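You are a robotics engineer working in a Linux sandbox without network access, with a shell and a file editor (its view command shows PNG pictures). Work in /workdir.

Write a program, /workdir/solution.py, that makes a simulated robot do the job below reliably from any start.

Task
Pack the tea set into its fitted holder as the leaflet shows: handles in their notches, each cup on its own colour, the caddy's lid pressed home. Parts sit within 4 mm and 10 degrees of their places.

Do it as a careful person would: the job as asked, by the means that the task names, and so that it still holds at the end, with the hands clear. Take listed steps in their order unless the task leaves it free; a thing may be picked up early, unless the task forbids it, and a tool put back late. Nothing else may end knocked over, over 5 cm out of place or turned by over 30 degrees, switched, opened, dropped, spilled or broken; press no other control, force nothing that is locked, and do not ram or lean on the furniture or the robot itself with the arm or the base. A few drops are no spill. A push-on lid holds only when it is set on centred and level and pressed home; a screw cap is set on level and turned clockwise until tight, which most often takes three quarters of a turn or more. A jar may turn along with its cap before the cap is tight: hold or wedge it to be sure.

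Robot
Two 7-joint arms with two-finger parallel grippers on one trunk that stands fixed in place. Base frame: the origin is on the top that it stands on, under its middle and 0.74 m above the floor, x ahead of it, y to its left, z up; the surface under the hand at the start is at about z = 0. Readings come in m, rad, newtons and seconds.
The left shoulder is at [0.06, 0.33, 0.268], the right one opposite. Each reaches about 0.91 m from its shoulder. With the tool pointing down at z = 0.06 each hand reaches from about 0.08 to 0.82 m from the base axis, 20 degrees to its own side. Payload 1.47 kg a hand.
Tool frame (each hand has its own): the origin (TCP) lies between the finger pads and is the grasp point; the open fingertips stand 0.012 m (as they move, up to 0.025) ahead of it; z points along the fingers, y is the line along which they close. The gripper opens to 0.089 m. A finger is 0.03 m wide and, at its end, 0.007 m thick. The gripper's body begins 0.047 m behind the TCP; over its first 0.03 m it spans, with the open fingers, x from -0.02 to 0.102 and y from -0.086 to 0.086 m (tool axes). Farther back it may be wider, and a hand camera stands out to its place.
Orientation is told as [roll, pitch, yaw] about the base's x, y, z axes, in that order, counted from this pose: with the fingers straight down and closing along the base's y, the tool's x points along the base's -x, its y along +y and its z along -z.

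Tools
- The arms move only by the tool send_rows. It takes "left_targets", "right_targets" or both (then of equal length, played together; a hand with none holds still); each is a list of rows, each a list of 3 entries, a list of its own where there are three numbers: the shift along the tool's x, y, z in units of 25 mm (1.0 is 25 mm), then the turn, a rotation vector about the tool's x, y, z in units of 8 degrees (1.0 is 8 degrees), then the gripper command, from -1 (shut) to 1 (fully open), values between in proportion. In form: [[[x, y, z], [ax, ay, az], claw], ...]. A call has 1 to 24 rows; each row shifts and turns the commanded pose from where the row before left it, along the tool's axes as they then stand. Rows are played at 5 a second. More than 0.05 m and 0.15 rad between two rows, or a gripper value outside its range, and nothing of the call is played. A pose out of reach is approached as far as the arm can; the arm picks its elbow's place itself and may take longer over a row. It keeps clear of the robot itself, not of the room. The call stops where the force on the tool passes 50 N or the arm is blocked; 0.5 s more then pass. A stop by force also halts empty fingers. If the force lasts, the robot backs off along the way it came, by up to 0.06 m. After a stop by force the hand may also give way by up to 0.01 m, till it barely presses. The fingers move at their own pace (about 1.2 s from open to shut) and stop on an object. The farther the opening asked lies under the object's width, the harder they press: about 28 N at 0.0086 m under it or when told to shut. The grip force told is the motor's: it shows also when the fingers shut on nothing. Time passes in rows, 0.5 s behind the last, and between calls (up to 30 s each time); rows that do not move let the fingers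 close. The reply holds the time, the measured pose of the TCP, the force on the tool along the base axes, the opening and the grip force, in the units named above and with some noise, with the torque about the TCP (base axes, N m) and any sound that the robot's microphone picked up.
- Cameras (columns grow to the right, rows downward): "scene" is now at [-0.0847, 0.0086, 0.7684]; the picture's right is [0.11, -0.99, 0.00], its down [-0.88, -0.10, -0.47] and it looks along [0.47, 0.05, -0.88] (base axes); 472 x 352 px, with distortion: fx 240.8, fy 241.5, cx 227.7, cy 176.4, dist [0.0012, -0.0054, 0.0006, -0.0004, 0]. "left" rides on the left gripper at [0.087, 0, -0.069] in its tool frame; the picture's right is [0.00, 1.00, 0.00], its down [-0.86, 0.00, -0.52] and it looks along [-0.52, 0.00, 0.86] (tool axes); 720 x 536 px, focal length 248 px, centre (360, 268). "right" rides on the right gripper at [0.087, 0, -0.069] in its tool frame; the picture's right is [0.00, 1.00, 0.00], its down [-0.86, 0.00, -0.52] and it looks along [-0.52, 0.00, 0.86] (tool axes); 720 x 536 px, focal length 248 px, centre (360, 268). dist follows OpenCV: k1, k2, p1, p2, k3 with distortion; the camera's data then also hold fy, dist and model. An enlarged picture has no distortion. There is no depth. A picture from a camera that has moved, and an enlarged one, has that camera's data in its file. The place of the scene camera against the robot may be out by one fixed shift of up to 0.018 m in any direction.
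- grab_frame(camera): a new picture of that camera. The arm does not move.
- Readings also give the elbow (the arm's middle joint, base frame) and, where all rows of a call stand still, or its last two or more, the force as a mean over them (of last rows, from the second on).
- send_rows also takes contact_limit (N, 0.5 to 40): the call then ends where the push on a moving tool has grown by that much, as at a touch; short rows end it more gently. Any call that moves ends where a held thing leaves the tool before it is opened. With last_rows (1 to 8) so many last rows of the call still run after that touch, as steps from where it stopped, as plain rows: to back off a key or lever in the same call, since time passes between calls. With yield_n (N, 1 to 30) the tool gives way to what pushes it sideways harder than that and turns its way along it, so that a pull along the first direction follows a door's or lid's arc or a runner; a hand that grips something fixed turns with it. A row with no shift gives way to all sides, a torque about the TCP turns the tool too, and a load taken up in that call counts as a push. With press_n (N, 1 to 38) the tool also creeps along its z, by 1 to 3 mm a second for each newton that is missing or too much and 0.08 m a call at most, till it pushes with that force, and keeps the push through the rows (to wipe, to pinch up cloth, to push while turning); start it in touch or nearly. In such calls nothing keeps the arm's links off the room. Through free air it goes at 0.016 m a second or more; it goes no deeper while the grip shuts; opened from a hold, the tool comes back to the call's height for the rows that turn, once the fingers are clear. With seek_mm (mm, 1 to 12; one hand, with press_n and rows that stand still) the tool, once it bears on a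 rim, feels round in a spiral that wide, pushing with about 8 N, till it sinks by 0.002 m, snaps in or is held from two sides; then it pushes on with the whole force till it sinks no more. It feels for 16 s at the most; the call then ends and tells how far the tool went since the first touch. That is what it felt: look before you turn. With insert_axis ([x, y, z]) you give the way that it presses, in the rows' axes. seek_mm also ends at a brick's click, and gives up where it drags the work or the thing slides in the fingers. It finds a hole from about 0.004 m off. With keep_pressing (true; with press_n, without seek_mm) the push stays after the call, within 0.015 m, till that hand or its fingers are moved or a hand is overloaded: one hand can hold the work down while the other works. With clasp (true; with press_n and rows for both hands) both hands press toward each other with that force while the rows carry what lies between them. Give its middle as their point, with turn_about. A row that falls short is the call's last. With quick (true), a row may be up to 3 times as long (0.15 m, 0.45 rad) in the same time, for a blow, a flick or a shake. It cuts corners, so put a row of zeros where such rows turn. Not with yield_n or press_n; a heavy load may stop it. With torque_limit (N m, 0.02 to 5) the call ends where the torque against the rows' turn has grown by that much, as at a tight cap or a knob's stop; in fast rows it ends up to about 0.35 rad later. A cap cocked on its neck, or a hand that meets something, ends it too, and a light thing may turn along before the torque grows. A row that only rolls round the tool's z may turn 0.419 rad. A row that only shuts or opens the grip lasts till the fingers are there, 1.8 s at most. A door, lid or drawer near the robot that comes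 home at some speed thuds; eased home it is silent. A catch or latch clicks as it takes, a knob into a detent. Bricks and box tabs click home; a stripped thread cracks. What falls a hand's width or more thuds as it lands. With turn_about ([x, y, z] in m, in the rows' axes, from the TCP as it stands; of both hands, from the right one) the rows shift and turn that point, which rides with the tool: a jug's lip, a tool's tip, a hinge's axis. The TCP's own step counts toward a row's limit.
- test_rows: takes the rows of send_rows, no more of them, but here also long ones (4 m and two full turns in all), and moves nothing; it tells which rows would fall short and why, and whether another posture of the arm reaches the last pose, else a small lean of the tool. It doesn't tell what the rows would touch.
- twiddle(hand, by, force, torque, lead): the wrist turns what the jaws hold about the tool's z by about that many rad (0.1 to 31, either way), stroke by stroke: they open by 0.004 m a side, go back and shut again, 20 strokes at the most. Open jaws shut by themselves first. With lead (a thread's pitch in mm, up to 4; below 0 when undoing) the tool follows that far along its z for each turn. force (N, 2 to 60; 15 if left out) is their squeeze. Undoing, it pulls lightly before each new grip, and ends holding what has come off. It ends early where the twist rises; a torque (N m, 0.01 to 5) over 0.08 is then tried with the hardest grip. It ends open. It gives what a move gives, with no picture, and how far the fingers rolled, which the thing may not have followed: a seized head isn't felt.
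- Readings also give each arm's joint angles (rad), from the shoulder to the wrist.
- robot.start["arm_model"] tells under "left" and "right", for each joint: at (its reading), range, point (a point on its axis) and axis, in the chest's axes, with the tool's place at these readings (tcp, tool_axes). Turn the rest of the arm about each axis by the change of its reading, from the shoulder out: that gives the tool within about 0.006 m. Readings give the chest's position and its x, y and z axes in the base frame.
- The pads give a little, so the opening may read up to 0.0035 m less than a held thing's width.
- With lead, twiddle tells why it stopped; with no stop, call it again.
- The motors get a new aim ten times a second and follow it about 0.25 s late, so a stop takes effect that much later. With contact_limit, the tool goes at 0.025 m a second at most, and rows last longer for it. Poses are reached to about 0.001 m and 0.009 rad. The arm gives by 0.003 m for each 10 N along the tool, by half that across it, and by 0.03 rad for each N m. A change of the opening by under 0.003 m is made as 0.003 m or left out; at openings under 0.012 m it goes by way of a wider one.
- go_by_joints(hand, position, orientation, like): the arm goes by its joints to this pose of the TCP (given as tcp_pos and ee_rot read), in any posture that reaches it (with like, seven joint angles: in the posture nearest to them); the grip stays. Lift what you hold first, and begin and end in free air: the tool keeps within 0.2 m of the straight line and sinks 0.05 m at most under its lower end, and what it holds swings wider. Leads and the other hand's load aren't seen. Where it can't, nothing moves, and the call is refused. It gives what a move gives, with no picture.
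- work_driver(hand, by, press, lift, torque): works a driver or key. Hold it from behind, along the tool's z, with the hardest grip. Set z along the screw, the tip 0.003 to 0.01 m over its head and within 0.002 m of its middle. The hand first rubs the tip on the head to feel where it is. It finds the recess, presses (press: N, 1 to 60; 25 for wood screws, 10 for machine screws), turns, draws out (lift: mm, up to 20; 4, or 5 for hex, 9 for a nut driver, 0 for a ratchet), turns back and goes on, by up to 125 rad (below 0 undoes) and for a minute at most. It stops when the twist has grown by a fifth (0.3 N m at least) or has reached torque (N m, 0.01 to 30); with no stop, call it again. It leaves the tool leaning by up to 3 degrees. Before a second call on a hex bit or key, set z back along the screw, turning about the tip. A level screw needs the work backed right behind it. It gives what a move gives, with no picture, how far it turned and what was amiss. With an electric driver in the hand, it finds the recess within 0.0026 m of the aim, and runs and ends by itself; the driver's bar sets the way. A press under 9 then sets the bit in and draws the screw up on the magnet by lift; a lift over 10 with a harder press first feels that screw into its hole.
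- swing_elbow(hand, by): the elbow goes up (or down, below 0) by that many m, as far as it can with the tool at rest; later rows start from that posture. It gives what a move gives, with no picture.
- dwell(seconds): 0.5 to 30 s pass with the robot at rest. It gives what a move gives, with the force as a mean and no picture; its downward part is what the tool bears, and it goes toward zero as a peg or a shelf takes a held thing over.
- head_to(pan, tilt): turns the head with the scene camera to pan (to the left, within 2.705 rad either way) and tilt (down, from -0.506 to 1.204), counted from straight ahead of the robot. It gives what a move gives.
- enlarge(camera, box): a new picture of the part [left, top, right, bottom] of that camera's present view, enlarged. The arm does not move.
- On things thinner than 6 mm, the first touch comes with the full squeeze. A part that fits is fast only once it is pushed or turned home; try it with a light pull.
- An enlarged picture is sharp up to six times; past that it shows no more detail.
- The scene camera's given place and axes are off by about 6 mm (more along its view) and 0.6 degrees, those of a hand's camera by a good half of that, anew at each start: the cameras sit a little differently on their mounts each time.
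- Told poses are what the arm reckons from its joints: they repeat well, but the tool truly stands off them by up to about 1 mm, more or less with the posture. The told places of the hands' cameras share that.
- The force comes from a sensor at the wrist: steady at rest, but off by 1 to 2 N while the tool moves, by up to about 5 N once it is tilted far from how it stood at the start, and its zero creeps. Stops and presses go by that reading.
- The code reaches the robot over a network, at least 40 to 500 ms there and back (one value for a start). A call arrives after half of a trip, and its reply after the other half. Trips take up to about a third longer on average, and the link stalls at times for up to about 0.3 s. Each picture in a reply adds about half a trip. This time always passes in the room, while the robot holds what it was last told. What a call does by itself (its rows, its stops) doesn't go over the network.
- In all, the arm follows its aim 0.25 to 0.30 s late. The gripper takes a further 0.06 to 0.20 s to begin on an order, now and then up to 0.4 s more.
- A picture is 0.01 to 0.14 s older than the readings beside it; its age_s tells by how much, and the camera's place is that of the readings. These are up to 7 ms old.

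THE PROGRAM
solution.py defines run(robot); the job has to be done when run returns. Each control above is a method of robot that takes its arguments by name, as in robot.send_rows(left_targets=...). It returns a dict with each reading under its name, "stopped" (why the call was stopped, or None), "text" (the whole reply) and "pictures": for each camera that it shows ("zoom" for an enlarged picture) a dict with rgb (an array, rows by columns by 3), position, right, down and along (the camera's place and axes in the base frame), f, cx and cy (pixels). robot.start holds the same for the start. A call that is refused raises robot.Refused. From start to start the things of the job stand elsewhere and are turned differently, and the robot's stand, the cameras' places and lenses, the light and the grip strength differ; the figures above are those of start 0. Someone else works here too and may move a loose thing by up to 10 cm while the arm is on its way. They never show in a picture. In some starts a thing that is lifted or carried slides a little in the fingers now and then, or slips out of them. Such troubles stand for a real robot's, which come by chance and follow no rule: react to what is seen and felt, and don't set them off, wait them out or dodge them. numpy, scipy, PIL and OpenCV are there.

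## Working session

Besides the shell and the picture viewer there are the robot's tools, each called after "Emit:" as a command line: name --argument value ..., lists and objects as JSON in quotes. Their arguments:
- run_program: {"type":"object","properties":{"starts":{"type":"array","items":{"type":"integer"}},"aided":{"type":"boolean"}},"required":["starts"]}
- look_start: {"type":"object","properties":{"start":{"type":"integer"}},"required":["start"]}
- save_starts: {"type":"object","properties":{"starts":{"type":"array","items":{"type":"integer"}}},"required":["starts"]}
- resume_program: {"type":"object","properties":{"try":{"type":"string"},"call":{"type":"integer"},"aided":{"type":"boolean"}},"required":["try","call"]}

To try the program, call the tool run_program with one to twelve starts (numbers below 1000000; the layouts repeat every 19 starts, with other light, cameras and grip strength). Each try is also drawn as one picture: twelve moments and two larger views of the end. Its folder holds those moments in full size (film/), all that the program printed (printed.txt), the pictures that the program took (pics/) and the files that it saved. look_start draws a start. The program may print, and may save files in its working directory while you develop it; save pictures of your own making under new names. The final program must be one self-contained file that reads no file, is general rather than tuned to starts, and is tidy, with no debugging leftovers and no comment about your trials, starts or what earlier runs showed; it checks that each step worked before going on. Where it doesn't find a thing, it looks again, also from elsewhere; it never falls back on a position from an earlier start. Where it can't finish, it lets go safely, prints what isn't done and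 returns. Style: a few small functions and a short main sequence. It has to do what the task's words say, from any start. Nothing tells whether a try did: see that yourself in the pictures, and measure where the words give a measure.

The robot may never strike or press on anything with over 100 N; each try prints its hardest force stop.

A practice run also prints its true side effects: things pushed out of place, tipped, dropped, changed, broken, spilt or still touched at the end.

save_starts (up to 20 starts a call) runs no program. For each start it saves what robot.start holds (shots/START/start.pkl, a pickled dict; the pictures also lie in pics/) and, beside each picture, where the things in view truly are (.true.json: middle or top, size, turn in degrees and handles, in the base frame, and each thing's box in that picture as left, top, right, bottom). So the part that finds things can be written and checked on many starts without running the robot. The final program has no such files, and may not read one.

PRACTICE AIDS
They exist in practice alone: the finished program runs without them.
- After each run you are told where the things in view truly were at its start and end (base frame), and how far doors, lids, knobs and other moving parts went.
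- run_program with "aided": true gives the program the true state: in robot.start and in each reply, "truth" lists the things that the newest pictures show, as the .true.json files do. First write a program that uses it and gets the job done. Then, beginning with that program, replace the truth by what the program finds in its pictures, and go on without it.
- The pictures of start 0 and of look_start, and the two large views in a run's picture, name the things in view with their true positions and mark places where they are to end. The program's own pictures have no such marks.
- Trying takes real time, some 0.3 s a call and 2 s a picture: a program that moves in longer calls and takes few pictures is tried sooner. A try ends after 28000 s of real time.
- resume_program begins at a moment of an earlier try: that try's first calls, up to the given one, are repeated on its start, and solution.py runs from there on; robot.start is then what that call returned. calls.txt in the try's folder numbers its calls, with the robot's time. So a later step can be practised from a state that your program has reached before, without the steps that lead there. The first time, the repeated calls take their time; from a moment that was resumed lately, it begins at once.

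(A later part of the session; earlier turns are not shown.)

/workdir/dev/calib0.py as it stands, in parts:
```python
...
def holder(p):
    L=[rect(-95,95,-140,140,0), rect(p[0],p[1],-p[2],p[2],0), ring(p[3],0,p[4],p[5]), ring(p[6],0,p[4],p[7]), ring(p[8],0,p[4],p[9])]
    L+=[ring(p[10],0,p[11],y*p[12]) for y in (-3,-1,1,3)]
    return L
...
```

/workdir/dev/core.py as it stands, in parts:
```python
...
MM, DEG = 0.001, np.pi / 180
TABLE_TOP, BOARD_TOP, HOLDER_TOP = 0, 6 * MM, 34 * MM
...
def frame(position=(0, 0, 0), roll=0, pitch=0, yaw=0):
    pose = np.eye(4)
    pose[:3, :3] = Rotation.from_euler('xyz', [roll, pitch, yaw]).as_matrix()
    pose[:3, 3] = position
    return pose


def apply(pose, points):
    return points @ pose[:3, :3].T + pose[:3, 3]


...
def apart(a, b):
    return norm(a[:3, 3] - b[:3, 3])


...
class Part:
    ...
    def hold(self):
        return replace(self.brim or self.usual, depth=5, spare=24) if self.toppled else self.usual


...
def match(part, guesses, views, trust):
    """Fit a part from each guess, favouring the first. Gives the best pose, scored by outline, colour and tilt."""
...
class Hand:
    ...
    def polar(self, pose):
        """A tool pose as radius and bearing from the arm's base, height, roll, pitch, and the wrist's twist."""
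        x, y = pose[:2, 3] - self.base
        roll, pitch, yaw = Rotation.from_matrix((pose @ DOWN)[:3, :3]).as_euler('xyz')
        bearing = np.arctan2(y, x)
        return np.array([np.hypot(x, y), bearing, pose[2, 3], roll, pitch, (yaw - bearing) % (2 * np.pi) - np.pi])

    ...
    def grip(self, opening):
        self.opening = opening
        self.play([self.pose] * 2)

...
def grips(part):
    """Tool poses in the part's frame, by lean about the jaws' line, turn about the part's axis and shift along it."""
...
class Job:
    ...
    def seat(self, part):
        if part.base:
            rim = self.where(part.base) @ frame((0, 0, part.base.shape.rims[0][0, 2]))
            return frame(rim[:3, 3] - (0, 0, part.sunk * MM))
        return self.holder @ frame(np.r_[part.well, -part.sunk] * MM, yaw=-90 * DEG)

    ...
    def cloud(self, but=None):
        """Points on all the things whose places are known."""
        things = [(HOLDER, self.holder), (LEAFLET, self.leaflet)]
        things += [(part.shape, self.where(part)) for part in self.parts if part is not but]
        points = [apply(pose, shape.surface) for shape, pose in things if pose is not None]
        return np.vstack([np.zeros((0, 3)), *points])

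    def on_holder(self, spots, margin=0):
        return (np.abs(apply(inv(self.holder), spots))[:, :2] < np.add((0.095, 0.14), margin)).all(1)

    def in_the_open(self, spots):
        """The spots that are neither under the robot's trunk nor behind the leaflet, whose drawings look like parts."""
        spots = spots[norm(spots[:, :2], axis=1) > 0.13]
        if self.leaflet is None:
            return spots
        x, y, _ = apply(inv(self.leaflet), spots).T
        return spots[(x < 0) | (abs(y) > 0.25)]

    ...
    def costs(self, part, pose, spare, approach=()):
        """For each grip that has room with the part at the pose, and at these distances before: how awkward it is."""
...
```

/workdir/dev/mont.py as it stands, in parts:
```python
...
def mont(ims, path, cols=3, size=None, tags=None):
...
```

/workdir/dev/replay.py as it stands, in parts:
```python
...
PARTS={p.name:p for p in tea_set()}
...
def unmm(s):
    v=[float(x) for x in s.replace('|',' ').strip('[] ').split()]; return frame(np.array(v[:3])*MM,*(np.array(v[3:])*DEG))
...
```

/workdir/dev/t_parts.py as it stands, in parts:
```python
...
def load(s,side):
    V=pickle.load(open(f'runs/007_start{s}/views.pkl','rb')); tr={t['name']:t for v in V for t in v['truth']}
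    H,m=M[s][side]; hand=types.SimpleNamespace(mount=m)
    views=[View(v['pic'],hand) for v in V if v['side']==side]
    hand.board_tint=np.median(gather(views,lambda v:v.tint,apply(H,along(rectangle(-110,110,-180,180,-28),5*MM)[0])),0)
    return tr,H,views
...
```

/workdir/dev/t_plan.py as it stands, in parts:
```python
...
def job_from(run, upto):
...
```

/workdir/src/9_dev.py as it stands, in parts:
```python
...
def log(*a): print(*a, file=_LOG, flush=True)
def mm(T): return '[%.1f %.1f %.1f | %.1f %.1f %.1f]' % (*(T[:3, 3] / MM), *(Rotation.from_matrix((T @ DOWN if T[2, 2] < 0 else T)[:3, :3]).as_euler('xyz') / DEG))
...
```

```bash
cd /workdir && cp dev/final_A.py solution.py && python - <<'EOF'
import glob,json,numpy as np
d='runs/030_start1016'
fs=sorted(glob.glob(d+'/pics/*_zoom.json'),key=lambda f:int(f.split('/')[-1].split('_')[0])); it=iter(fs)
t0=0; line=''
for l in open(d+'/calls.txt'):
    n,t,_,name=l.split()[:4]; t=float(t)
    if name=='enlarge':
        j=json.load(open(next(it))); print(line,'| %s pic'%n,np.round(np.array(j['position'])*1e3).astype(int)); line=''
    else: line+=' %s%.1f'%({'send_rows':'','test_rows':'t','go_by_joints':'J'}[name],t-t0)
    t0=t
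EOF
./L 031_start1016 "check caddy lid" 8 200; ./L 031_start1017 "plan sieve" 60 200 | grep -v "seen"
```

```text
 0.8 J3.1 1.0 J3.0 2.1 | 6 pic [ 457 -377  370]
 3.8 | 8 pic [ 268 -244  372]
 5.7 1.0 | 11 pic [ 422 -467  370]
 3.6 | 13 pic [ 272 -246  370]
 5.6 3.3 | 16 pic [203 -22 370]
 5.6 1.0 | 19 pic [467 -17 372]
 12.4 | 21 pic [317 167 215]
 5.6 1.1 | 24 pic [323  -8 214]
 31.1 5.5 1.7 0.8 J1.6 2.1 | 31 pic [456 381 368]
 3.8 | 33 pic [271 245 369]
 5.6 1.1 | 36 pic [418 465 369]
 3.6 | 38 pic [268 246 370]
 5.6 3.3 | 41 pic [205  18 369]
 5.7 1.1 | 44 pic [465  22 369]
 13.5 | 46 pic [322  -6 212]
 5.8 1.1 | 49 pic [318 165 213]
 31.1 4.8 0.8 J1.3 t2.0 t0.1 4.2 | 57 pic [416 384 176]
 1.5 3.0 1.7 1.3 | 62 pic [415 384 133]
 7.6 1.4 | 65 pic [349  78 166]
 2.7 2.0 1.2 1.7 | 70 pic [348  79 181]
 1.5 4.5 0.9 J1.1 t2.1 t0.1 3.9 | 78 pic [259 202 186]
 1.5 4.3 1.7 1.2 | 83 pic [258 202 139]
 7.0 | 85 pic [390 -25 173]
 2.0 1.6 1.6 1.1 | 90 pic [389 -22 178]
 2.1 2.0 1.5 1.8 | 95 pic [390 -18 195]
 1.4 5.5 0.9 J2.4 t2.7 t0.1 3.7 | 103 pic [418 372 185]
 1.3 3.1 1.6 1.3 | 108 pic [417 374 141]
 4.8 | 110 pic [412  88 213]
 1.9 | 112 pic [415  88 213]
 1.8 2.5 1.2 1.9 | 117 pic [414  89 212]
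 1.3 4.5 0.8 J0.9 t2.0 t0.2 3.6 | 125 pic [283 437 136]
 1.4 3.0 1.6 1.3 | 130 pic [286 432  92]
 7.0 2.8 | 133 pic [429 -42 149]
 1.9 1.7 1.2 1.9 | 138 pic [429 -42 166]
 1.8 5.5 0.8 J0.9 t2.1 t0.1 4.1 | 146 pic [560 520 175]
 1.5 3.0 1.7 1.2 | 151 pic [562 519 131]
 6.3 | 153 pic [442 120 208]
 1.9 | 155 pic [444 120 208]
 1.8 1.6 1.5 1.8 | 160 pic [444 120 228]
 1.3 4.9 0.8 J1.0 t2.9 t0.1 5.5 | 168 pic [ 532 -107  189]
 1.4 3.1 1.6 1.3 | 173 pic [ 533 -106  145]
 4.2 | 175 pic [410  54 181]
 1.8 2.1 1.4 1.9 | 180 pic [410  53 194]
 1.5 6.1 0.9 J0.9 t2.6 t0.1 4.5 | 188 pic [ 412 -205  167]
 1.4 3.0 1.7 1.2 | 193 pic [ 412 -208  124]
 5.1 | 195 pic [412  51 202]
 1.7 | 197 pic [413  49 199]
 1.8 2.0 1.2 1.9 | 202 pic [412  49 218]
 2.1 1.4 1.6 3.5 1.5 1.2 7.2 0.8 J1.0 t2.3 t0.2 6.5 | 215 pic [ 234 -146  204]
 1.3 3.1 1.6 1.3 | 220 pic [ 236 -143  157]
 6.0 | 222 pic [370 219 174]
 1.7 2.0 1.3 1.8 | 227 pic [370 220 186]
 1.5 6.4 3.0 0.9 J2.2 t2.8 t0.1 4.8 | 236 pic [ 636 -262  127]
 1.4 3.1 1.6 1.3 | 241 pic [ 632 -264   95]
 8.1 3.3 | 244 pic [294 200 173]
 1.8 | 246 pic [293 197 174]
 1.7 2.0 1.3 2.0 | 251 pic [293 197 187]
 1.5 6.4 2.0 0.9 J0.9 t2.4 t0.1 4.8 | 260 pic [ 274 -160  180]
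 1.3 3.7 1.7 1.3 | 265 pic [ 274 -159  136]
 6.0 | 267 pic [359 110 172]
 1.7 2.0 1.3 1.8 | 272 pic [357 109 186]
 1.5 6.6 1.2 0.9 J2.4 t3.7 t0.1 5.3 | 281 pic [ 434 -107  183]
 1.3 3.1 2.0 1.3 | 286 pic [ 434 -107  137]
 6.4 | 288 pic [233  45 173]
 1.8 2.0 1.2 1.8 | 293 pic [231  44 185]
 1.4 5.9 0.9 J0.9 t3.1 t0.2 6.9 1.2 1.1 | 303 pic [502  75 169]
 1.5 3.0 1.7 1.2 | 308 pic [504  73 125]
 9.1 1.5 | 311 pic [249  -8 159]
 2.1 | 313 pic [248 -12 152]
 2.4 | 315 pic [249 -16 152]
 2.2 1.4 1.5 1.9 | 320 pic [248 -16 177]
 1.5 6.7 1.6 0.9 J1.7 5.7 1.7 | 328 pic [321 166 278]
 5.7 1.0 | 331 pic [322  -8 275]
 2.8 5.6 1.8 0.9 J1.4 0.9 1.4 0.9 J0.9 4.7 | 342 pic [190  15 288]
 3.6 | 344 pic [300  11 289]
 3.6 | 346 pic [323 119 288]
 22.0 4.5 0.9 J0.9 t1.9 t0.1 5.7 | 354 pic [248  -6 198]
 1.5 3.1 1.6 1.3 | 359 pic [249  -5 156]
 2.7 | 361 pic [250  -5 159]
 1.8 1.5 1.2 2.1 | 366 pic [249  -6 183]
 1.4 5.5 0.9 J0.9 4.7 | 372 pic [323  -5 275]
 5.6 1.1 | 375 pic [320 164 273]
250:check caddy lid [1.2 -0.1 -0.0 | 0.0 -0.0 0.0] 0.76
251-   rows right 2 [370.1 -24.5 144.5 | -1.2 1.6 -119.6] off [0.1 -0.6 -0.1 | 0.2 -0.0 -0.0] w 0.0 [-0.2  0.   0.4] 425.1 
252-   rows right 4 [369.0 -23.4 120.9 | -0.1 -0.1 -119.1] off [-0.0 -0.2 0.3 | 0.1 -0.1 -0.2] w 0.0 [-0.3 -0.1  0.2] 426.6 
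253-   rows right 5 c5 [369.6 -23.7 104.4 | -0.1 -0.1 -119.1] off [-0.0 0.5 -2.2 | 0.1 -0.1 -0.2] w 0.0 [-0.3 -0.5  2.8] 428.3 
254-   rows right 15 {'press_n': 38} [370.7 -22.4 102.4 | 0.1 -0.1 -119.6] off [1.7 0.3 2.0 | -0.2 0.0 0.5] w 0.0 [ -9.6 -11.   37.5] 431.9 heard: snap
255-   rows right 4 [368.7 -24.0 120.7 | -0.2 0.2 -119.6] off [-2.3 -1.0 16.7 | 0.3 0.3 -0.1] w 0.0 [-0.7 -0.2  0.1] 433.4 
256-   rows right 3 [368.6 -23.6 200.4 | 0.2 0.0 -119.5] off [0.3 -0.3 -0.4 | -0.2 0.0 -0.1] w 0.0 [-0.4  0.1 -0.2] 434.6 
257-   rows right 23 [321.8 -479.7 330.8 | 0.0 0.0 -179.8] off [1.8 -0.3 -0.8 | 0.0 0.0 -0.2] w 88.7 [-0.4 -0.3  0.2] 441.6 
258-   rows right 1 [322.0 -479.7 330.8 | 0.0 0.0 -179.8] off [0.2 0.0 0.0 | 0.0 0.0 -0.0] w 88.7 [-0.5 -0.3  0.2] 442.4 
152:plan sieve left (-15, 150, 0) (-15, 120, 0) 5.39 0.50 tries 1
153-   rows left 16 [179.5 295.4 91.9 | 1.1 -13.6 149.7] off [0.8 0.4 -0.0 | 0.0 0.2 -0.0] w 67.7 [ 0.   0.1 -0.1] 284.5 
154-   pic 116 left
155-close sieve [174.9 296.5 0.4 | -1.0 0.8 -0.0] moved [-0.0 0.0 0.2 | 0.5 1.3 0.0] 0.46
156-   rows left 2 [178.9 295.7 77.7 | 1.4 -15.4 149.6] off [-0.8 0.5 -0.3 | -0.0 -0.1 0.0] w 67.7 [-0.4  0.3 -0.3] 286.1 
157-   rows left 12 c5 [180.3 294.9 32.4 | 1.4 -15.2 149.7] off [0.8 -0.6 -0.5 | -0.1 0.0 -0.1] w 67.7 [0.  0.3 0.1] 289.8 
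158-   rows left 2 [180.4 294.8 32.2 | 1.3 -15.0 149.7] off [0.2 0.0 0.2 | 0.1 0.2 0.0] w 56.1 [-0.2  0.1  0.2] 291.8 
159-   rows left 3 [180.4 294.7 46.8 | 1.3 -14.9 149.7] off [0.2 0.1 0.4 | 0.0 0.1 0.0] w 56.1 [-0.3  0.  -0.4] 293.1 
160-   pic 121 left
161-held sieve [2.5 -0.5 32.7 | 6.7 -13.4 149.1] slid [0.2 1.1 -0.4 | 0.9 -0.7 -0.0] 0.51
162-   rows left 32 [366.9 15.3 142.1 | 1.0 -15.1 126.3] off [0.5 0.9 1.1 | 0.2 -0.1 0.1] w 56.1 [-0.1  0.1 -0.3] 299.9 
163-   rows left 32 [372.3 -64.2 145.3 | 0.8 -14.9 121.7] off [-31.2 -17.5 -5.6 | -0.2 0.1 -1.9] w 56.1 [-0.6  0.2 -0.5] 301.6 
164-   rows left 3 [373.3 -64.3 145.3 | 0.8 -14.9 121.7] off [-30.7 -18.3 -5.8 | -0.2 0.1 -1.9] w 56.1 [-0.7  0.1  0.1] 302.4 
165-   rows left 3 [374.4 -65.5 144.9 | 0.8 -14.9 122.3] off [-29.0 -18.7 -5.8 | -0.3 0.1 -2.4] w 56.1 [-0.1  0.3 -0.1] 303.3 
166-   rows left 2 [374.2 -65.5 145.0 | 0.8 -14.9 122.2] off [-0.1 0.2 -0.1 | 0.0 -0.0 0.1] w 56.1 [-0.2  0.3 -0.1] 304.4 
167-stand up [405.9 441.3 60.5 | 0.0 -15.0 -162.1] part [400.0 440.0 28.3 | 0.9 -0.5 47.9]
168-   rows left 36 [466.9 302.4 85.5 | 0.5 -14.9 174.0] off [0.6 0.3 1.3 | -0.2 0.1 0.3] w 56.1 [-0.1  0.4 -0.1] 311.2 
169-   rows left 36 [406.1 440.9 59.2 | 0.0 -15.3 -162.1] off [0.4 0.5 1.3 | 0.0 -0.3 0.0] w 56.1 [-0.1  0.5 -0.3] 314.3 
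170-   rows left 8 c5 [406.8 441.0 31.9 | 0.0 -15.3 -162.1] off [-0.2 0.1 -3.4 | 0.0 0.0 0.0] w 55.8 [ 0.1  0.4 -0.2] stopped in row 8 (left hand): the force on the tool changed by as much as was aske
171-   rows left 2 [406.8 441.1 31.9 | 0.0 -15.3 -162.1] off [0.0 -0.1 -0.0 | 0.0 0.0 -0.0] w 63.9 [ 0.2  0.5 -0.1] 318.2 
172-   rows left 6 [406.7 441.3 82.2 | 0.0 -15.3 -162.1] off [-0.1 -0.2 -0.3 | 0.0 0.0 0.0] w 63.9 [ 0.1  0.7 -0.1] 320.0 
173-SETBACK sieve the arm fell short
174-   rows left 4 [405.7 441.2 199.8 | 0.1 0.1 -162.1] off [-1.0 -0.2 0.2 | -0.1 0.1 0.0] w 63.9 [-0.1  0.4  0. ] 321.5 
175-   rows left 9 [319.4 479.9 329.8 | -0.1 0.0 179.9] off [-0.6 0.1 0.2 | 0.1 0.0 0.1] w 88.7 [ 0.1  0.4 -0.2] 324.4 
176-   rows left 1 [319.5 480.0 329.7 | -0.1 0.0 180.0] off [0.1 -0.1 0.3 | 0.1 0.0 -0.1] w 88.7 [ 0.   0.4 -0.3] 325.3 
177-   unwound left [319.9 479.5 329.8 | -0.2 -0.2 -180.0] False
178-   rows left 11 [401.3 439.6 220.7 | -0.2 0.4 117.7] off [0.3 -0.5 -0.7 | 0.2 0.4 0.1] w 88.7 [-0.2  0.4  0.1] 330.8 
179-   pic 138 left
180-   rows left 14 [401.1 439.8 219.7 | 0.1 0.1 -162.3] off [0.4 -0.1 0.3 | -0.1 0.1 0.1] w 88.7 [-0.2  0.4 -0.2] 334.5 
181-   pic 140 left
182-   rows left 14 [400.7 439.8 219.4 | -0.1 0.2 -81.6] off [0.2 -0.0 0.6 | 0.1 0.2 -0.6] w 88.7 [0.1 0.4 0.1] 338.2 
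183-   pic 142 left
191-found sieve [401.2 439.0 0.5 | -0.6 1.2 47.8] 0.62
192-plan sieve left (0, 120, 0) (0, 120, 0) 0.75 0.00 tries 1
193-   rows left 17 [402.0 441.7 93.2 | 0.9 0.1 167.7] off [0.2 -0.7 -0.3 | 0.4 0.2 0.1] w 68.0 [ 0.1  0.3 -0.2] 357.3 
194-   pic 146 left
195-close sieve [401.6 438.9 0.3 | -0.5 0.9 47.8] moved [0.3 -0.3 -0.2 | 0.1 -0.3 0.0] 0.62
196-   rows left 2 [401.7 440.7 77.8 | 0.9 0.0 167.7] off [-0.3 -0.4 -0.1 | 0.1 -0.0 0.1] w 68.0 [0.2 0.2 0. ] 358.7 
197-   rows left 12 c5 [402.1 439.9 31.9 | 0.9 0.1 167.7] off [0.3 -0.5 0.8 | 0.1 0.1 0.1] w 68.0 [-0.2  0.3  0.1] 361.8 
198-   rows left 2 [402.1 440.0 32.2 | 1.2 0.1 167.7] off [-0.0 -0.1 -0.3 | -0.3 0.0 -0.0] w 55.1 [0.1 0.2 0.2] 363.5 
199-   rows left 3 [402.3 440.1 47.0 | 1.2 0.1 167.7] off [0.2 -0.1 0.2 | -0.0 0.0 -0.0] w 55.1 [ 0.1  0.3 -0.2] 364.7 
200-   pic 151 left
201-held sieve [-0.3 -0.5 32.1 | 0.1 -0.8 119.9] slid [0.9 0.5 -0.3 | -0.3 -0.6 -0.0] 0.64
202-   rows left 39 [468.6 101.0 102.0 | 0.7 -0.4 136.3] off [0.8 -0.8 1.0 | 0.1 -0.1 -0.0] w 55.1 [-0.2  0.3 -0.3] 371.1 
203-   rows left 39 [369.4 -93.8 129.8 | 0.6 -0.5 120.0] off [0.8 -0.7 2.3 | -0.0 -0.0 -0.2] w 55.1 [-0.1  0.3 -0.1] 374.7 
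204-   pic 154 left
205-held sieve [-0.4 -0.6 32.0 | -0.5 -0.5 119.9] slid [0.1 0.1 0.1 | 0.6 0.3 0.0] 0.60
206-refit [320.6 -70.9 33.4 | -0.0 0.0 -0.2] 0.69
207-hover [320.6 -70.9 33.4 | -0.0 0.0 -0.2] off [1.0 -0.1 -1.7 | 0.6 0.4 0.2]
208-   rows left 2 [368.2 -93.1 114.2 | 0.4 0.3 120.0] off [-0.3 -0.0 0.3 | 0.3 0.1 -0.1] w 55.1 [ 0.1  0.6 -0.3] 376.7 
209-   rows left 5 c5 [368.0 -93.2 97.8 | 0.5 0.2 119.5] off [-0.3 0.2 -0.0 | 0.1 -0.0 0.4] w 55.1 [-0.4  0.1 -0.5] 378.4 
210-lowered sieve [-0.3 0.2 2.0 | 0.1 -0.1 -0.4]
211-   rows left 2 [368.1 -93.1 97.8 | 0.5 0.2 119.5] off [-0.0 -0.1 -0.0 | 0.0 0.0 -0.0] w 62.9 [-0.4  0.2 -0.1] 379.8 
212-   rows left 5 [368.0 -93.5 148.4 | 0.5 0.3 119.5] off [0.3 0.3 -0.6 | 0.0 0.1 0.0] w 62.9 [-0.1  0.3 -0.1] 381.5 
```

```bash
cd /workdir && cat > dev/pics.py <<'EOF'
import sys,glob; sys.path.insert(0,'dev')
import numpy as np; from PIL import Image; from mont import mont
d=glob.glob('runs/'+sys.argv[1]+'*')[0]
fs=sorted(glob.glob(d+'/pics/*_zoom.png'),key=lambda f:int(f.split('/')[-1].split('_')[0]))
ns=[int(l.split()[0]) for l in open(d+'/calls.txt') if 'enlarge' in l]
F=dict(zip(ns[-len(fs):],fs)); pick=[int(a) for a in sys.argv[2:]]
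mont([np.array(Image.open(F[n]).convert('RGB').resize((600,447))) for n in pick],'view/p.png',3,tags=[str(n) for n in pick])
EOF
python dev/pics.py 030_start1016 308 311 313 315 320 328
```

```text
(no output)
```

View /workdir/view/p.png

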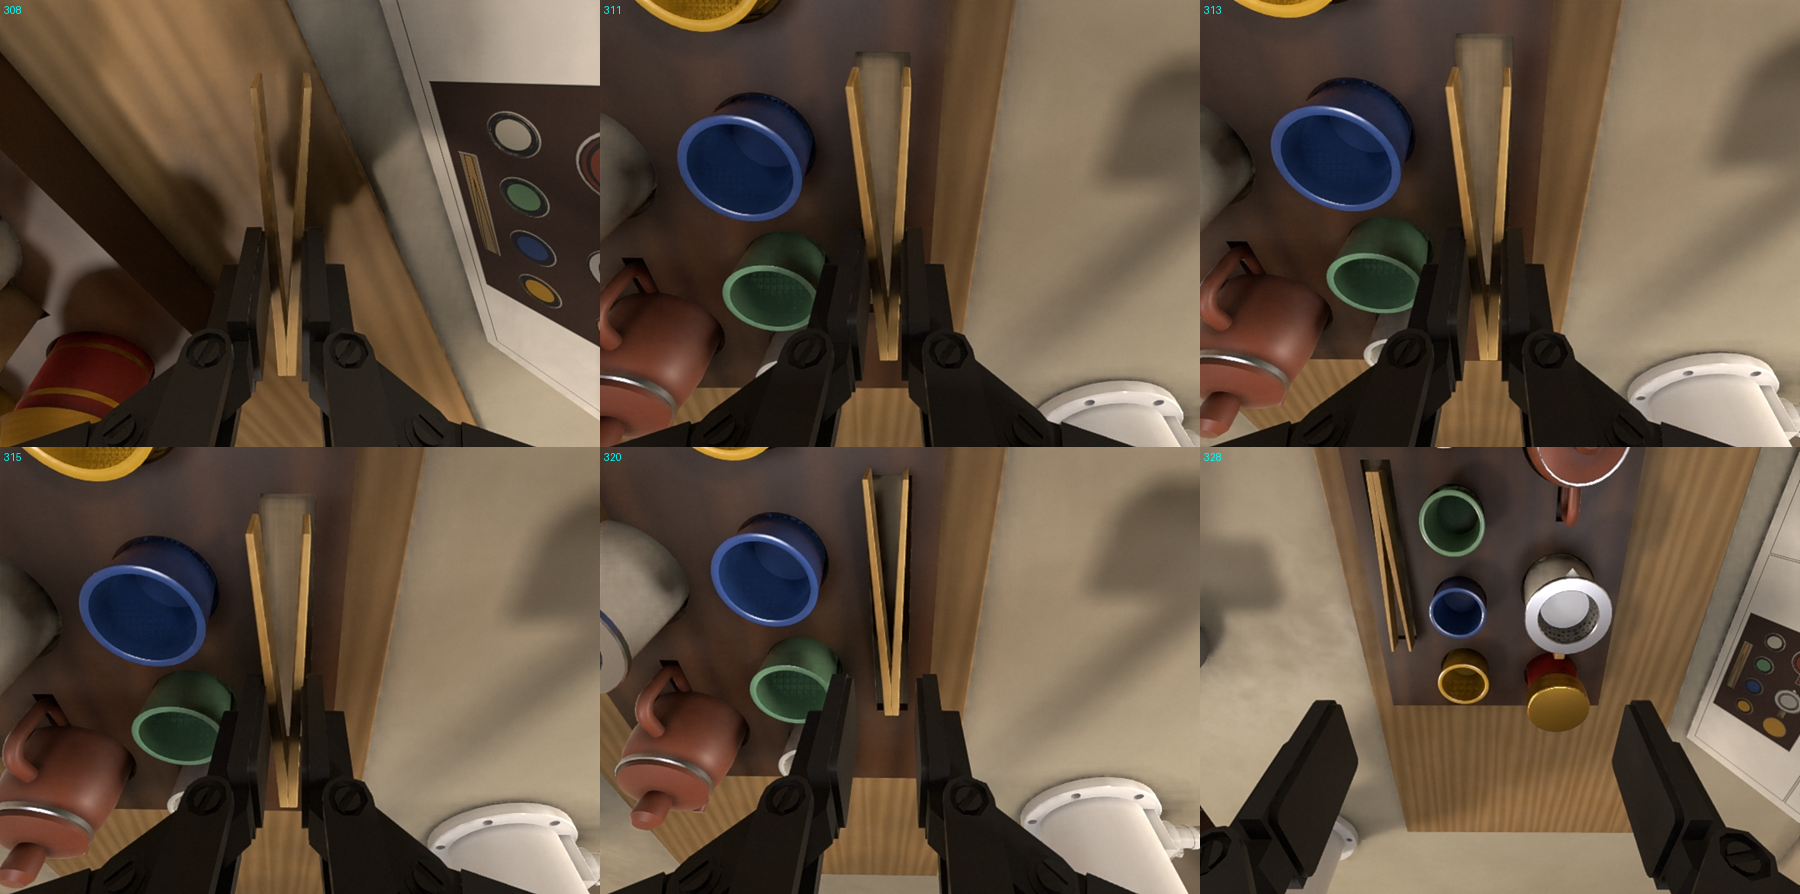

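```bash
cd /workdir && cat > solution.py <<'EOF'
def run(robot):
    print(robot.start.get('stopped'))
    print('\n'.join(l for l in robot.start['text'].split('\n') if not l.startswith(('left', 'chest', 'head', 'truth')))[:900])
EOF
sed -n '203,208p;316,319p' runs/030_start1016/calls.txt
```

```text
203 457.4 s send_rows
204 458.8 s send_rows
205 460.4 s send_rows
206 463.9 s send_rows
207 465.4 s send_rows
208 466.6 s send_rows
316 685.4 s send_rows
317 686.8 s send_rows
318 688.3 s send_rows
319 690.2 s send_rows
```

Emit:
resume_program --try "030_start1016" --call 206

```text
start 1016: the program ran to its end; ended at 464 s after 0 calls; force stops 1, the hardest at 55 N; side effects: ts tin lid is still touched; picture: runs/032_start1016/film.png
truly, at the start (base frame, m): clay teapot middle [0.425, 0.301, 0.032], turned 110.0 degrees; deep infuser middle [0.335, 0.349, 0.024], turned -66.0 degrees; clay teapot lid middle [0.487, 0.475, 0.02], turned -56.0 degrees; white pitcher middle [0.25, 0.282, 0.035], turned -102.0 degrees; shallow sieve middle [0.185, 0.401, 0.012], turned 63.0 degrees; small white cup middle [0.185, -0.143, 0.022], turned -58.0 degrees; small green cup middle [0.513, -0.264, 0.022], turned -29.0 degrees; small blue cup middle [0.213, -0.222, 0.024], turned -65.0 degrees; small yellow cup middle [0.35, -0.13, 0.024], turned -90.0 degrees; red tea caddy middle [0.446, -0.108, 0.034], turned 23.0 degrees; bamboo tongs middle [0.467, -0.006, 0.014], turned 64.0 degrees; gold caddy lid middle [0.339, -0.249, 0.014], turned -179.0 degrees; fitted tea holder middle [0.32, 0.08, 0.02], turned -90.0 degrees; tea board middle [0.35, 0.08, 0.003], turned -90.0 degrees; tea set leaflet middle [0.627, 0.077, 0.133], turned -91.0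 degrees
truly, at the end (base frame, m): clay teapot middle [0.369, 0.161, 0.046], turned -90.0 degrees; deep infuser middle [0.369, 0.162, 0.058], turned -140.0 degrees; clay teapot lid middle [0.368, 0.162, 0.082], turned -116.0 degrees; white pitcher middle [0.369, 0.053, 0.049], turned -90.0 degrees; shallow sieve middle [0.369, 0.059, 0.073], turned -19.0 degrees; small white cup middle [0.185, -0.143, 0.022], turned -58.0 degrees; small green cup middle [0.513, -0.264, 0.022], turned -29.0 degrees; small blue cup middle [0.213, -0.222, 0.024], turned -65.0 degrees; small yellow cup middle [0.35, -0.13, 0.024], turned -90.0 degrees; red tea caddy middle [0.37, -0.022, 0.048], turned 82.0 degrees; bamboo tongs middle [0.467, -0.006, 0.014], turned 64.0 degrees; gold caddy lid middle [0.37, -0.022, 0.072], turned -149.0 degrees; fitted tea holder middle [0.32, 0.08, 0.02], turned -90.0 degrees; tea board middle [0.35, 0.08, 0.003], turned -90.0 degrees; tea set leaflet middle [0.627, 0.077, 0.133], turned -91.0 degrees
truly, parts that move: television wall switch turns from -8 (shut) to 8 (open) degrees: 8 at the start, 8 to 8 on the way, 8 at the end
stopped in row 15 (right hand): the force on the tool passed its limit at 55 N (the readings are from after the stop); the commanded pose is now the measured one
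time_s: 463.9
right_tcp_pos: [0.3721, -0.022, 0.1031]
right_ee_rot: [0.004, -0.002, -2.096]
right_contact_force: [-1.8, -0.3, 3.5]
right_mean force: [-9.25, -8.4, 33.74]
right_ft_torque: [-0.04, -0.05, -0.01]
right_grip_width: 0.0
right_finger_force: 22.0
right_joint angles: [0.143, 0.108, 0.641, 2.33, -0.103, 0.728, -0.188]
right_elbow: [0.128, -0.2891, 0.555]
right joints allow a turn about the tool's z of: [3.316, -3.491]
heard: snap
stops so far: 1, the hardest at 55 N
stopped in row 15 (right hand): the force on the tool passed its limit at 55 N (the readings are from after the stop); the commanded pose is now the measured one
```

```bash
cd /workdir && cat dev/hook_reach.py; cat dev/hook_drop.py | head -40; cat runs/022_start60/printed.txt | cut -c1-260 | head -40; python - <<'EOF'
import pickle
st=pickle.load(open('shots/10/start.pkl','rb'))
import numpy as np
for k,v in st['arm_model']['left'].items(): print(k,np.round(np.array(v),3).tolist())
EOF
```

```text
def run(robot):
    import pickle, glob, re
    st = pickle.load(open(sorted(glob.glob('/workdir/shots/*/start.pkl'))[0], 'rb'))
    class R:
        start = st; Refused = robot.Refused
        def __getattr__(s, n): return getattr(robot, n)
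    job = Job(R())
    r = robot.dwell(seconds=0.5)
    for h in job.hands: h.note(r)
    def unmm(s):
        v=[float(x) for x in s.replace('|',' ').strip('[] ').split()]; return frame(np.array(v[:3])*MM,*(np.array(v[3:])*DEG))
    job.holder = unmm('[320.9 79.9 34.2 | -0.0 -0.0 0.3]'); part = job.parts[1]; part.pose = unmm('[193.3 280.1 5.5 | -11.9 10.3 130.1]')
    t = grips(part)
    for hand in job.hands:
        job.hand = hand
        picks = job.costs(part, part.pose, SPARE)
        for a in sorted(picks, key=picks.get)[:19 if hand.side == 'left' else 8]:
            pick = part.pose @ t[a]; path = [hand.pose]
            for goal in (backed(pick, 0.06), pick): path += hand.way(path[-1], goal, 0.15, 0.8)
            text = robot.test_rows(**hand.targets(path[1:][:24]))['text']
            log(hand.side, a, len(path) - 1, text[:420].replace('\n', ' '))

_line_up = Job.line_up; _done = set(); _rng = np.random.default_rng(int(time.time()) % 100000 + __import__('os').getpid())
def line_up(self, part, spin):
    if part.name in _done or _rng.random() > 0.6:
        _done.add(part.name)
        return _line_up(self, part, spin)
    _done.add(part.name); hand = self.hand; play = hand.play
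    def cut(path, **o):
        del hand.play
        k = max(2, int(len(path) * _rng.uniform(0.15, 0.8)))
        play(path[:k]); hand.opening = hand.width + 6 * MM; play([hand.pose]); hand.opening = 0
        log('DROP', part.name, mm(hand.pose @ hand.held))
        return 'let go on purpose'
    hand.play = cut
    return _line_up(self, part, spin)
Job.line_up = line_up
at [0.567, -0.172, 0.122, 1.959, 0.021, 1.353, -2.459]
range [[-3.054, 3.054], [-2.025, 2.059], [-3.054, 3.054], [-0.052, 3.159], [-3.054, 3.054], [-1.658, 3.107], [-3.054, 3.054]]
point [[0.06, 0.33, 0.0], [0.06, 0.33, 0.0], [0.018, 0.357, 0.289], [0.058, 0.324, 0.298], [0.329, 0.101, 0.299], [0.329, 0.101, 0.299], [0.388, 0.053, 0.202]]
axis [[0.0, 0.0, -1.0], [0.537, 0.843, 0.0], [0.144, -0.092, -0.985], [0.635, 0.773, 0.021], [-0.757, 0.616, 0.216], [0.631, 0.776, -0.0], [0.0, -0.0, 1.0]]Traceback (most recent call last):
    return bound(*args, **kwds)
numpy._core._exceptions._UFuncOutputCastingError: Cannot cast ufunc 'multiply' output from dtype('float64') to dtype('bool') with casting rule 'same_kind'

During handling of the above exception, another exception occurred:

Traceback (most recent call last):
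  File "<stdin>", line 4, in <module>
numpy._core._exceptions._UFuncOutputCastingError: Cannot cast ufunc 'multiply' output from dtype('float64') to dtype('bool') with casting rule 'same_kind'
```

```bash
cd /workdir && grep -v test_rows runs/030_start1017/calls.txt | awk '$1>=294 && $1<=330 || $1>=642 && $1<=812' | awk '{printf "%s:%s:%s ", $1,$2,substr($4,1,4)}'; python dev/pics.py 030_start1017 319 715 798; cat > solution.py <<'EOF'
def run(robot):
    print(robot.start.get('stopped'))
    print('\n'.join(l for l in robot.start['text'].split('\n') if not l.startswith(('chest', 'head', 'truth')))[:1500])
EOF
```

```text
294:524.8:enla 295:538.5:send 296:542.6:send 297:543.4:send 298:544.5:go_b 318:554.7:send 319:554.8:enla 320:556.3:send 321:559.3:send 322:561.2:send 323:562.0:send 324:567.4:send 325:568.2:send 326:571.3:go_b 327:575.8:send 328:575.9:enla 329:579.5:send 330:579.6:enla 642:850.6:enla 643:861.5:send 644:865.6:send 645:866.5:send 646:867.5:go_b 660:871.2:send 661:872.6:send 662:873.5:send 663:874.4:go_b 705:882.0:send 706:883.5:send 707:884.4:send 708:885.3:go_b 714:892.2:send 715:892.3:enla 716:893.8:send 717:896.9:send 718:898.8:send 719:899.6:send 720:904.7:send 721:905.6:send 722:908.7:go_b 723:913.2:send 724:913.3:enla 725:916.9:send 726:917.0:enla 727:920.4:send 728:920.5:enla 729:933.0:send 730:937.1:send 731:938.0:send 732:939.0:go_b 746:942.6:send 747:944.0:send 748:944.9:send 749:945.8:go_b 791:953.2:send 792:954.7:send 793:955.6:send 794:956.5:go_b 797:962.4:send 798:962.5:enla 799:963.7:send 800:964.6:send 801:965.4:send 802:967.3:send 803:968.1:send 804:973.3:send 805:974.1:send 806:975.3:go_b 807:979.8:send 808:980.0:enla 809:983.3:send 810:983.4:enla 811:987.0:send 812:987.1:enla 
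```

View /workdir/view/p.png

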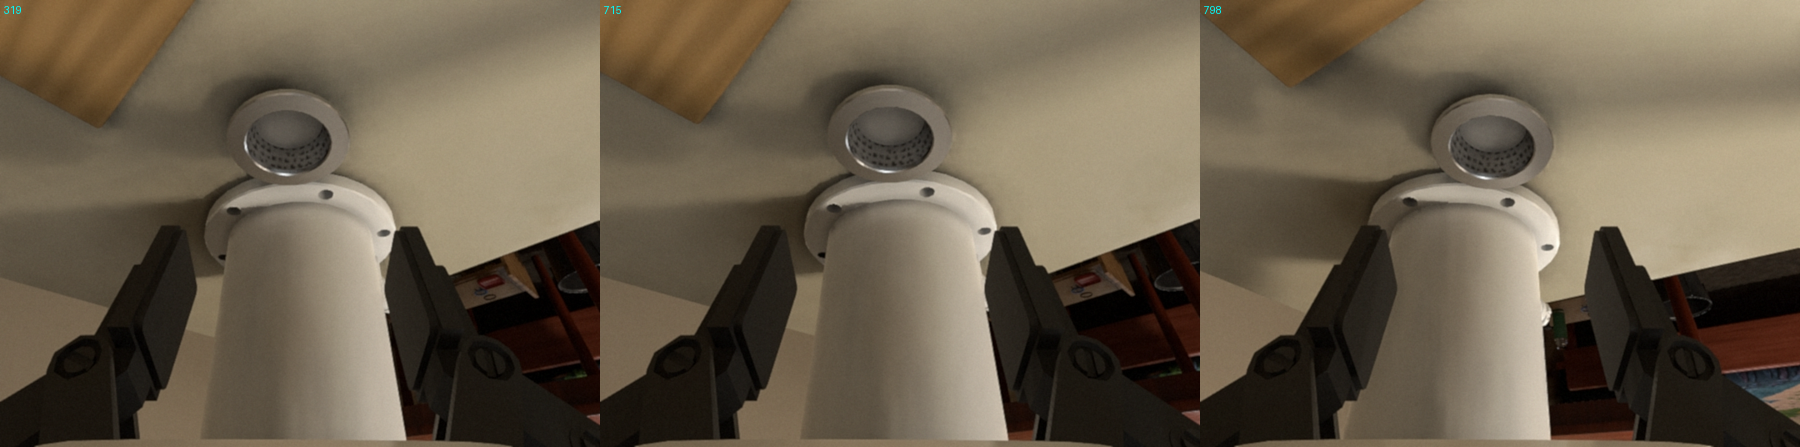

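Emit:
resume_program --try "030_start1017" --call 321

```text
start 1017: the program ran to its end; ended at 559 s after 0 calls; force stops 0; side effects: none; picture: runs/033_start1017/film.png
truly, at the start (base frame, m): clay teapot middle [0.425, 0.151, 0.032], turned 110.0 degrees; deep infuser middle [0.261, 0.339, 0.022], turned 51.0 degrees; clay teapot lid middle [0.239, 0.171, 0.02], turned 24.0 degrees; white pitcher middle [0.438, 0.277, 0.035], turned -32.0 degrees; shallow sieve middle [0.174, 0.297, 0.009], turned 129.0 degrees; small white cup middle [0.354, -0.345, 0.024], turned -177.0 degrees; small green cup middle [0.402, -0.445, 0.024], turned 171.0 degrees; small blue cup middle [0.301, -0.427, 0.024], turned 126.0 degrees; small yellow cup middle [0.461, -0.211, 0.024], turned -141.0 degrees; red tea caddy middle [0.445, -0.28, 0.034], turned -90.0 degrees; bamboo tongs middle [0.495, 0.014, 0.014], turned 83.0 degrees; gold caddy lid middle [0.292, -0.274, 0.014], turned -53.0 degrees; fitted tea holder middle [0.32, -0.07, 0.02], turned -90.0 degrees; tea set leaflet middle [0.624, -0.015, 0.133], turned -90.0 degrees; tea board middle [0.35, -0.07, 0.003], turned -90.0 degrees
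truly, at the end (base frame, m): clay teapot middle [0.367, 0.011, 0.046], turned -91.0 degrees; deep infuser middle [0.367, 0.01, 0.058], turned -95.0 degrees; clay teapot lid middle [0.239, 0.171, 0.02], turned 24.0 degrees; white pitcher middle [0.367, -0.098, 0.049], turned -90.0 degrees; shallow sieve middle [0.131, 0.266, 0.009], turned 118.0 degrees; small white cup middle [0.354, -0.345, 0.024], turned -177.0 degrees; small green cup middle [0.402, -0.445, 0.024], turned 171.0 degrees; small blue cup middle [0.301, -0.427, 0.024], turned 126.0 degrees; small yellow cup middle [0.461, -0.211, 0.024], turned -141.0 degrees; red tea caddy middle [0.445, -0.28, 0.034], turned -90.0 degrees; bamboo tongs middle [0.495, 0.014, 0.014], turned 83.0 degrees; gold caddy lid middle [0.292, -0.274, 0.014], turned -53.0 degrees; fitted tea holder middle [0.32, -0.07, 0.02], turned -90.0 degrees; tea board middle [0.35, -0.07, 0.003], turned -90.0 degrees
None
time_s: 559.3
left_tcp_pos: [0.1352, 0.2622, 0.0378]
left_ee_rot: [0.012, -0.267, 2.354]
left_contact_force: [0.4, -0.3, -0.2]
left_ft_torque: [0.06, 0.06, 0.0]
left_grip_width: 0.068
left_finger_force: 0.1
left_joint angles: [1.497, -1.967, -1.56, 3.156, -1.333, 2.149, 0.834]
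left_elbow: [0.0931, 0.604, 0.155]
left hand out of reach, approached as far as the arm can: row 12 (row 12: the arm would meet the robot's body; short by 0.004 m and 0.0 rad)
right_tcp_pos: [0.3198, -0.48, 0.3305]
right_ee_rot: [0.002, 0.0, 3.14]
right_contact_force: [0.2, -0.1, 0.0]
right_ft_torque: [0.02, 0.03, 0.01]
right_grip_width: 0.0887
right_finger_force: 0.1
right_joint angles: [-0.531, -0.611, 0.005, 2.293, 0.002, 1.459, -0.525]
right_elbow: [-0.048, -0.2661, 0.5381]
left joints allow a turn about the tool's z of: [0.175, 0.0]
```

```bash
cd /workdir && cp dev/final_A.py solution.py && cat > dev/t_moved.py <<'EOF'
"""Move each part at random as the other person might, and see whether the planner finds a grip."""
import sys,os,collections; sys.path.insert(0,'dev')
from t_plan import *
import core
rng=np.random.default_rng(int(sys.argv[1])); runs={}
for d in sorted(glob.glob('runs/*')):
    if os.path.exists(d+'/log.txt'):
        L=open(d+'/log.txt').read().split('\n'); k=[i for i,l in enumerate(L) if l.startswith('leaflet')]
        if k and sum(l.startswith('found') for l in L[:k[0]])==12 and '025_start72' not in d: runs[int(d.split('start')[1])%19]=(d[5:],k[0]+1)
n=0; bad=collections.Counter()
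for lay,(run,upto) in sorted(runs.items()):
    job,P=job_from(run,upto); yh=job.holder[1,3]; job.board=frame((.35,yh,BOARD_TOP))
    for part in job.parts:
        home=part.pose
        for _ in range(int(sys.argv[2])):
            for _ in range(50):
                a,r=rng.uniform(0,6.28),rng.uniform(.04,.1); x,y=home[:2,3]+r*np.array([np.cos(a),np.sin(a)])
                z=BOARD_TOP if abs(x-.35)<.165 and abs(y-yh)<.41 else 0
                part.pose=frame((x,y,z+rng.normal(0,.0004)),yaw=np.arctan2(home[1,0],home[0,0])+rng.normal(0,.2))
                pts=apply(part.pose,part.shape.surface); cl=job.cloud(but=part)
                from scipy.spatial import cKDTree
                if cKDTree(cl).query(pts[::5])[0].min()>.006 and not job.on_holder(pts).any() and all(norm(pts[:,:2]-h.base,axis=1).min()>.066 for h in job.hands) and norm(pts[:,:2],axis=1).min()>.07: break
            else: continue
            job.hand=hand=min(job.hands,key=lambda h:norm(part.pose[:2,3]-h.base)); n+=1
            picks=job.costs(part,part.pose,part.hold.spare*MM,(.015,.03)); why=None
            if not len(job.in_the_open(part.pose[None,:3,3])): why='not searched'
            elif not picks: why='no room'
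            else:
                k=min(picks,key=picks.get); w=hand.polar(part.pose@grips(part)[k]@frame((0,0,-.2)))[0]
                if w<.17: why='wrist %.3f %s'%(w,k)
            if why: bad[part.name,why[:5]]+=1; print(lay,part.name,mm(part.pose),why,flush=True)
        part.pose,part.packed=inv(job.holder)@job.seat(part),True
print(len(runs),'layouts',n,'moves',sum(bad.values()),dict(bad))
EOF
(timeout 560 python dev/t_moved.py 1 2 > /tmp/m1.txt 2>&1 &); timeout 560 python dev/t_moved.py 2 2 > /tmp/m2.txt 2>&1; sleep 8; tail -n 32 /tmp/m1.txt; tail -n 1 /tmp/m2.txt; python - <<'EOF'
import json,glob
S=set()
for f in glob.glob('shots/*/pics/*scene*.true.json'):
    j=json.load(open(f)); j=j if isinstance(j,list) else j.get('things',j)
    for t in j:
        if 'board' in t['name']: S.add((tuple(t['size']),t['centre'][0]))
print(S)
EOF
```

```text
0 tongs [514.4 -93.2 6.2 | 0.0 0.0 -90.8] no room
1 sieve [157.9 326.6 -0.5 | 0.0 0.0 9.5] wrist 0.154 (-15, 165, 0)
1 tongs [432.2 -44.5 5.9 | 0.0 0.0 -86.2] no room
3 tongs [438.7 80.7 6.7 | 0.0 0.0 84.4] no room
4 tongs [517.0 -70.1 0.3 | 0.0 0.0 -88.4] no room
6 tongs [443.1 -49.4 5.9 | 0.0 0.0 -89.3] no room
7 teapot [569.7 326.3 0.3 | 0.0 0.0 104.9] not searched
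7 teapot lid [166.8 310.4 0.3 | 0.0 0.0 10.9] wrist 0.165 (-15, 165, 0)
7 tongs [357.2 -86.8 6.1 | 0.0 0.0 -0.4] no room
8 green cup [535.2 -259.2 0.6 | 0.0 0.0 -3.0] not searched
8 tongs [511.3 -36.9 5.8 | 0.0 0.0 -97.9] no room
11 sieve [165.2 308.8 -0.1 | 0.0 0.0 6.8] wrist 0.163 (-15, 165, 0)
13 teapot lid [155.8 372.1 0.2 | 0.0 0.0 -9.2] wrist 0.161 (-15, 210, 0)
14 tongs [438.0 -114.0 5.6 | 0.0 0.0 -92.3] no room
15 tongs [558.4 -16.7 0.1 | 0.0 0.0 78.9] not searched
16 sieve [102.9 417.9 0.2 | 0.0 0.0 -11.1] wrist 0.154 (-15, 255, 0)
18 tongs [512.6 -27.7 6.0 | 0.0 0.0 -83.9] no room
19 layouts 456 moves 17 {('tongs', 'no ro'): 9, ('sieve', 'wrist'): 3, ('teapot', 'not s'): 1, ('teapot lid', 'wrist'): 2, ('green cup', 'not s'): 1, ('tongs', 'not s'): 1}
19 layouts 456 moves 13 {('tongs', 'not s'): 2, ('tongs', 'no ro'): 2, ('sieve', 'wrist'): 5, ('caddy lid', 'not s'): 1, ('teapot', 'not s'): 1, ('yellow cup', 'not s'): 1, ('caddy lid', 'no ro'): 1}
{((0.8, 0.31, 0.006), 0.35)}
```

```bash
cd /workdir && cat > /tmp/mv.py <<'EOF'
import sys,os; sys.path.insert(0,'dev')
from t_plan import *
from scipy.spatial import cKDTree
N=0
for d in sorted(glob.glob('runs/*')):
    if not os.path.exists(d+'/log.txt'): continue
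    L=open(d+'/log.txt').read().split('\n')
    if any(l.startswith('DROP') for l in L) or len(L)<200: continue
    N+=1; seen=set()
    for i,l in enumerate(L):
        m=re.match(r'SETBACK (.*?) (it is not where|the grip missed|the fingers met)',l)
        if l.startswith('SETBACK') and not m: seen.update(p for p in PARTS if l[8:].startswith(p))
        if m and m[1] not in seen and m[1] in PARTS:
            seen.add(m[1])
            try:
                job,P=job_from(d[5:],i); a=P[m[1]].pose
                b=unmm(next(x for x in L[i:] if x.startswith('found '+m[1]+' [')).split('[')[1].split(']')[0])
            except Exception as e: continue
            gap=cKDTree(job.cloud(but=P[m[1]])[:,:2]).query(apply(b,P[m[1]].shape.surface)[:,:2])[0].min()
            print(d[5:],m[1],m[2],np.round(a[:3,3]*1e3),np.round(b[:3,3]*1e3),'by %.0f gap %.0f'%(apart(a,b)*1e3,gap*1e3))
print(N)
EOF
python /tmp/mv.py
```

```text
009_start19 pitcher the fingers met [247. 250.   7.] [244. 249.   6.] by 3 gap 53
010_start19 caddy it is not where [  34. -477.    7.] [574. 236.  12.] by 895 gap 0
010_start19 tongs it is not where [494. -35.   7.] [508. -32.   9.] by 15 gap 10
012_start42 tongs it is not where [ 468. -121.    3.] [ 466. -120.    8.] by 5 gap 33
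015_start46 caddy lid the grip missed [ 367. -339.    6.] [ 315. -302.   21.] by 66 gap 34
018_start48 teapot it is not where [425. 150.   6.] [338. 156.   6.] by 87 gap 39
018_start53 green cup the fingers met [ 223. -250.    6.] [ 222. -249.    6.] by 1 gap 64
019_start48 teapot it is not where [425. 150.   6.] [354. 125.   6.] by 76 gap 9
019_start52 green cup the grip missed [ 329. -319.    6.] [ 398. -249.    6.] by 99 gap 40
020_start55 teapot lid the grip missed [333. 388.   6.] [274. 338.   6.] by 78 gap 145
021_start62 white cup the grip missed [ 364. -293.    6.] [ 434. -348.    6.] by 89 gap 40
021_start63 caddy lid the grip missed [ 515. -324.    4.] [ 566. -365.    1.] by 65 gap 113
026_start83 caddy it is not where [485. 175.   6.] [450. 103.   6.] by 81 gap 13
41
```

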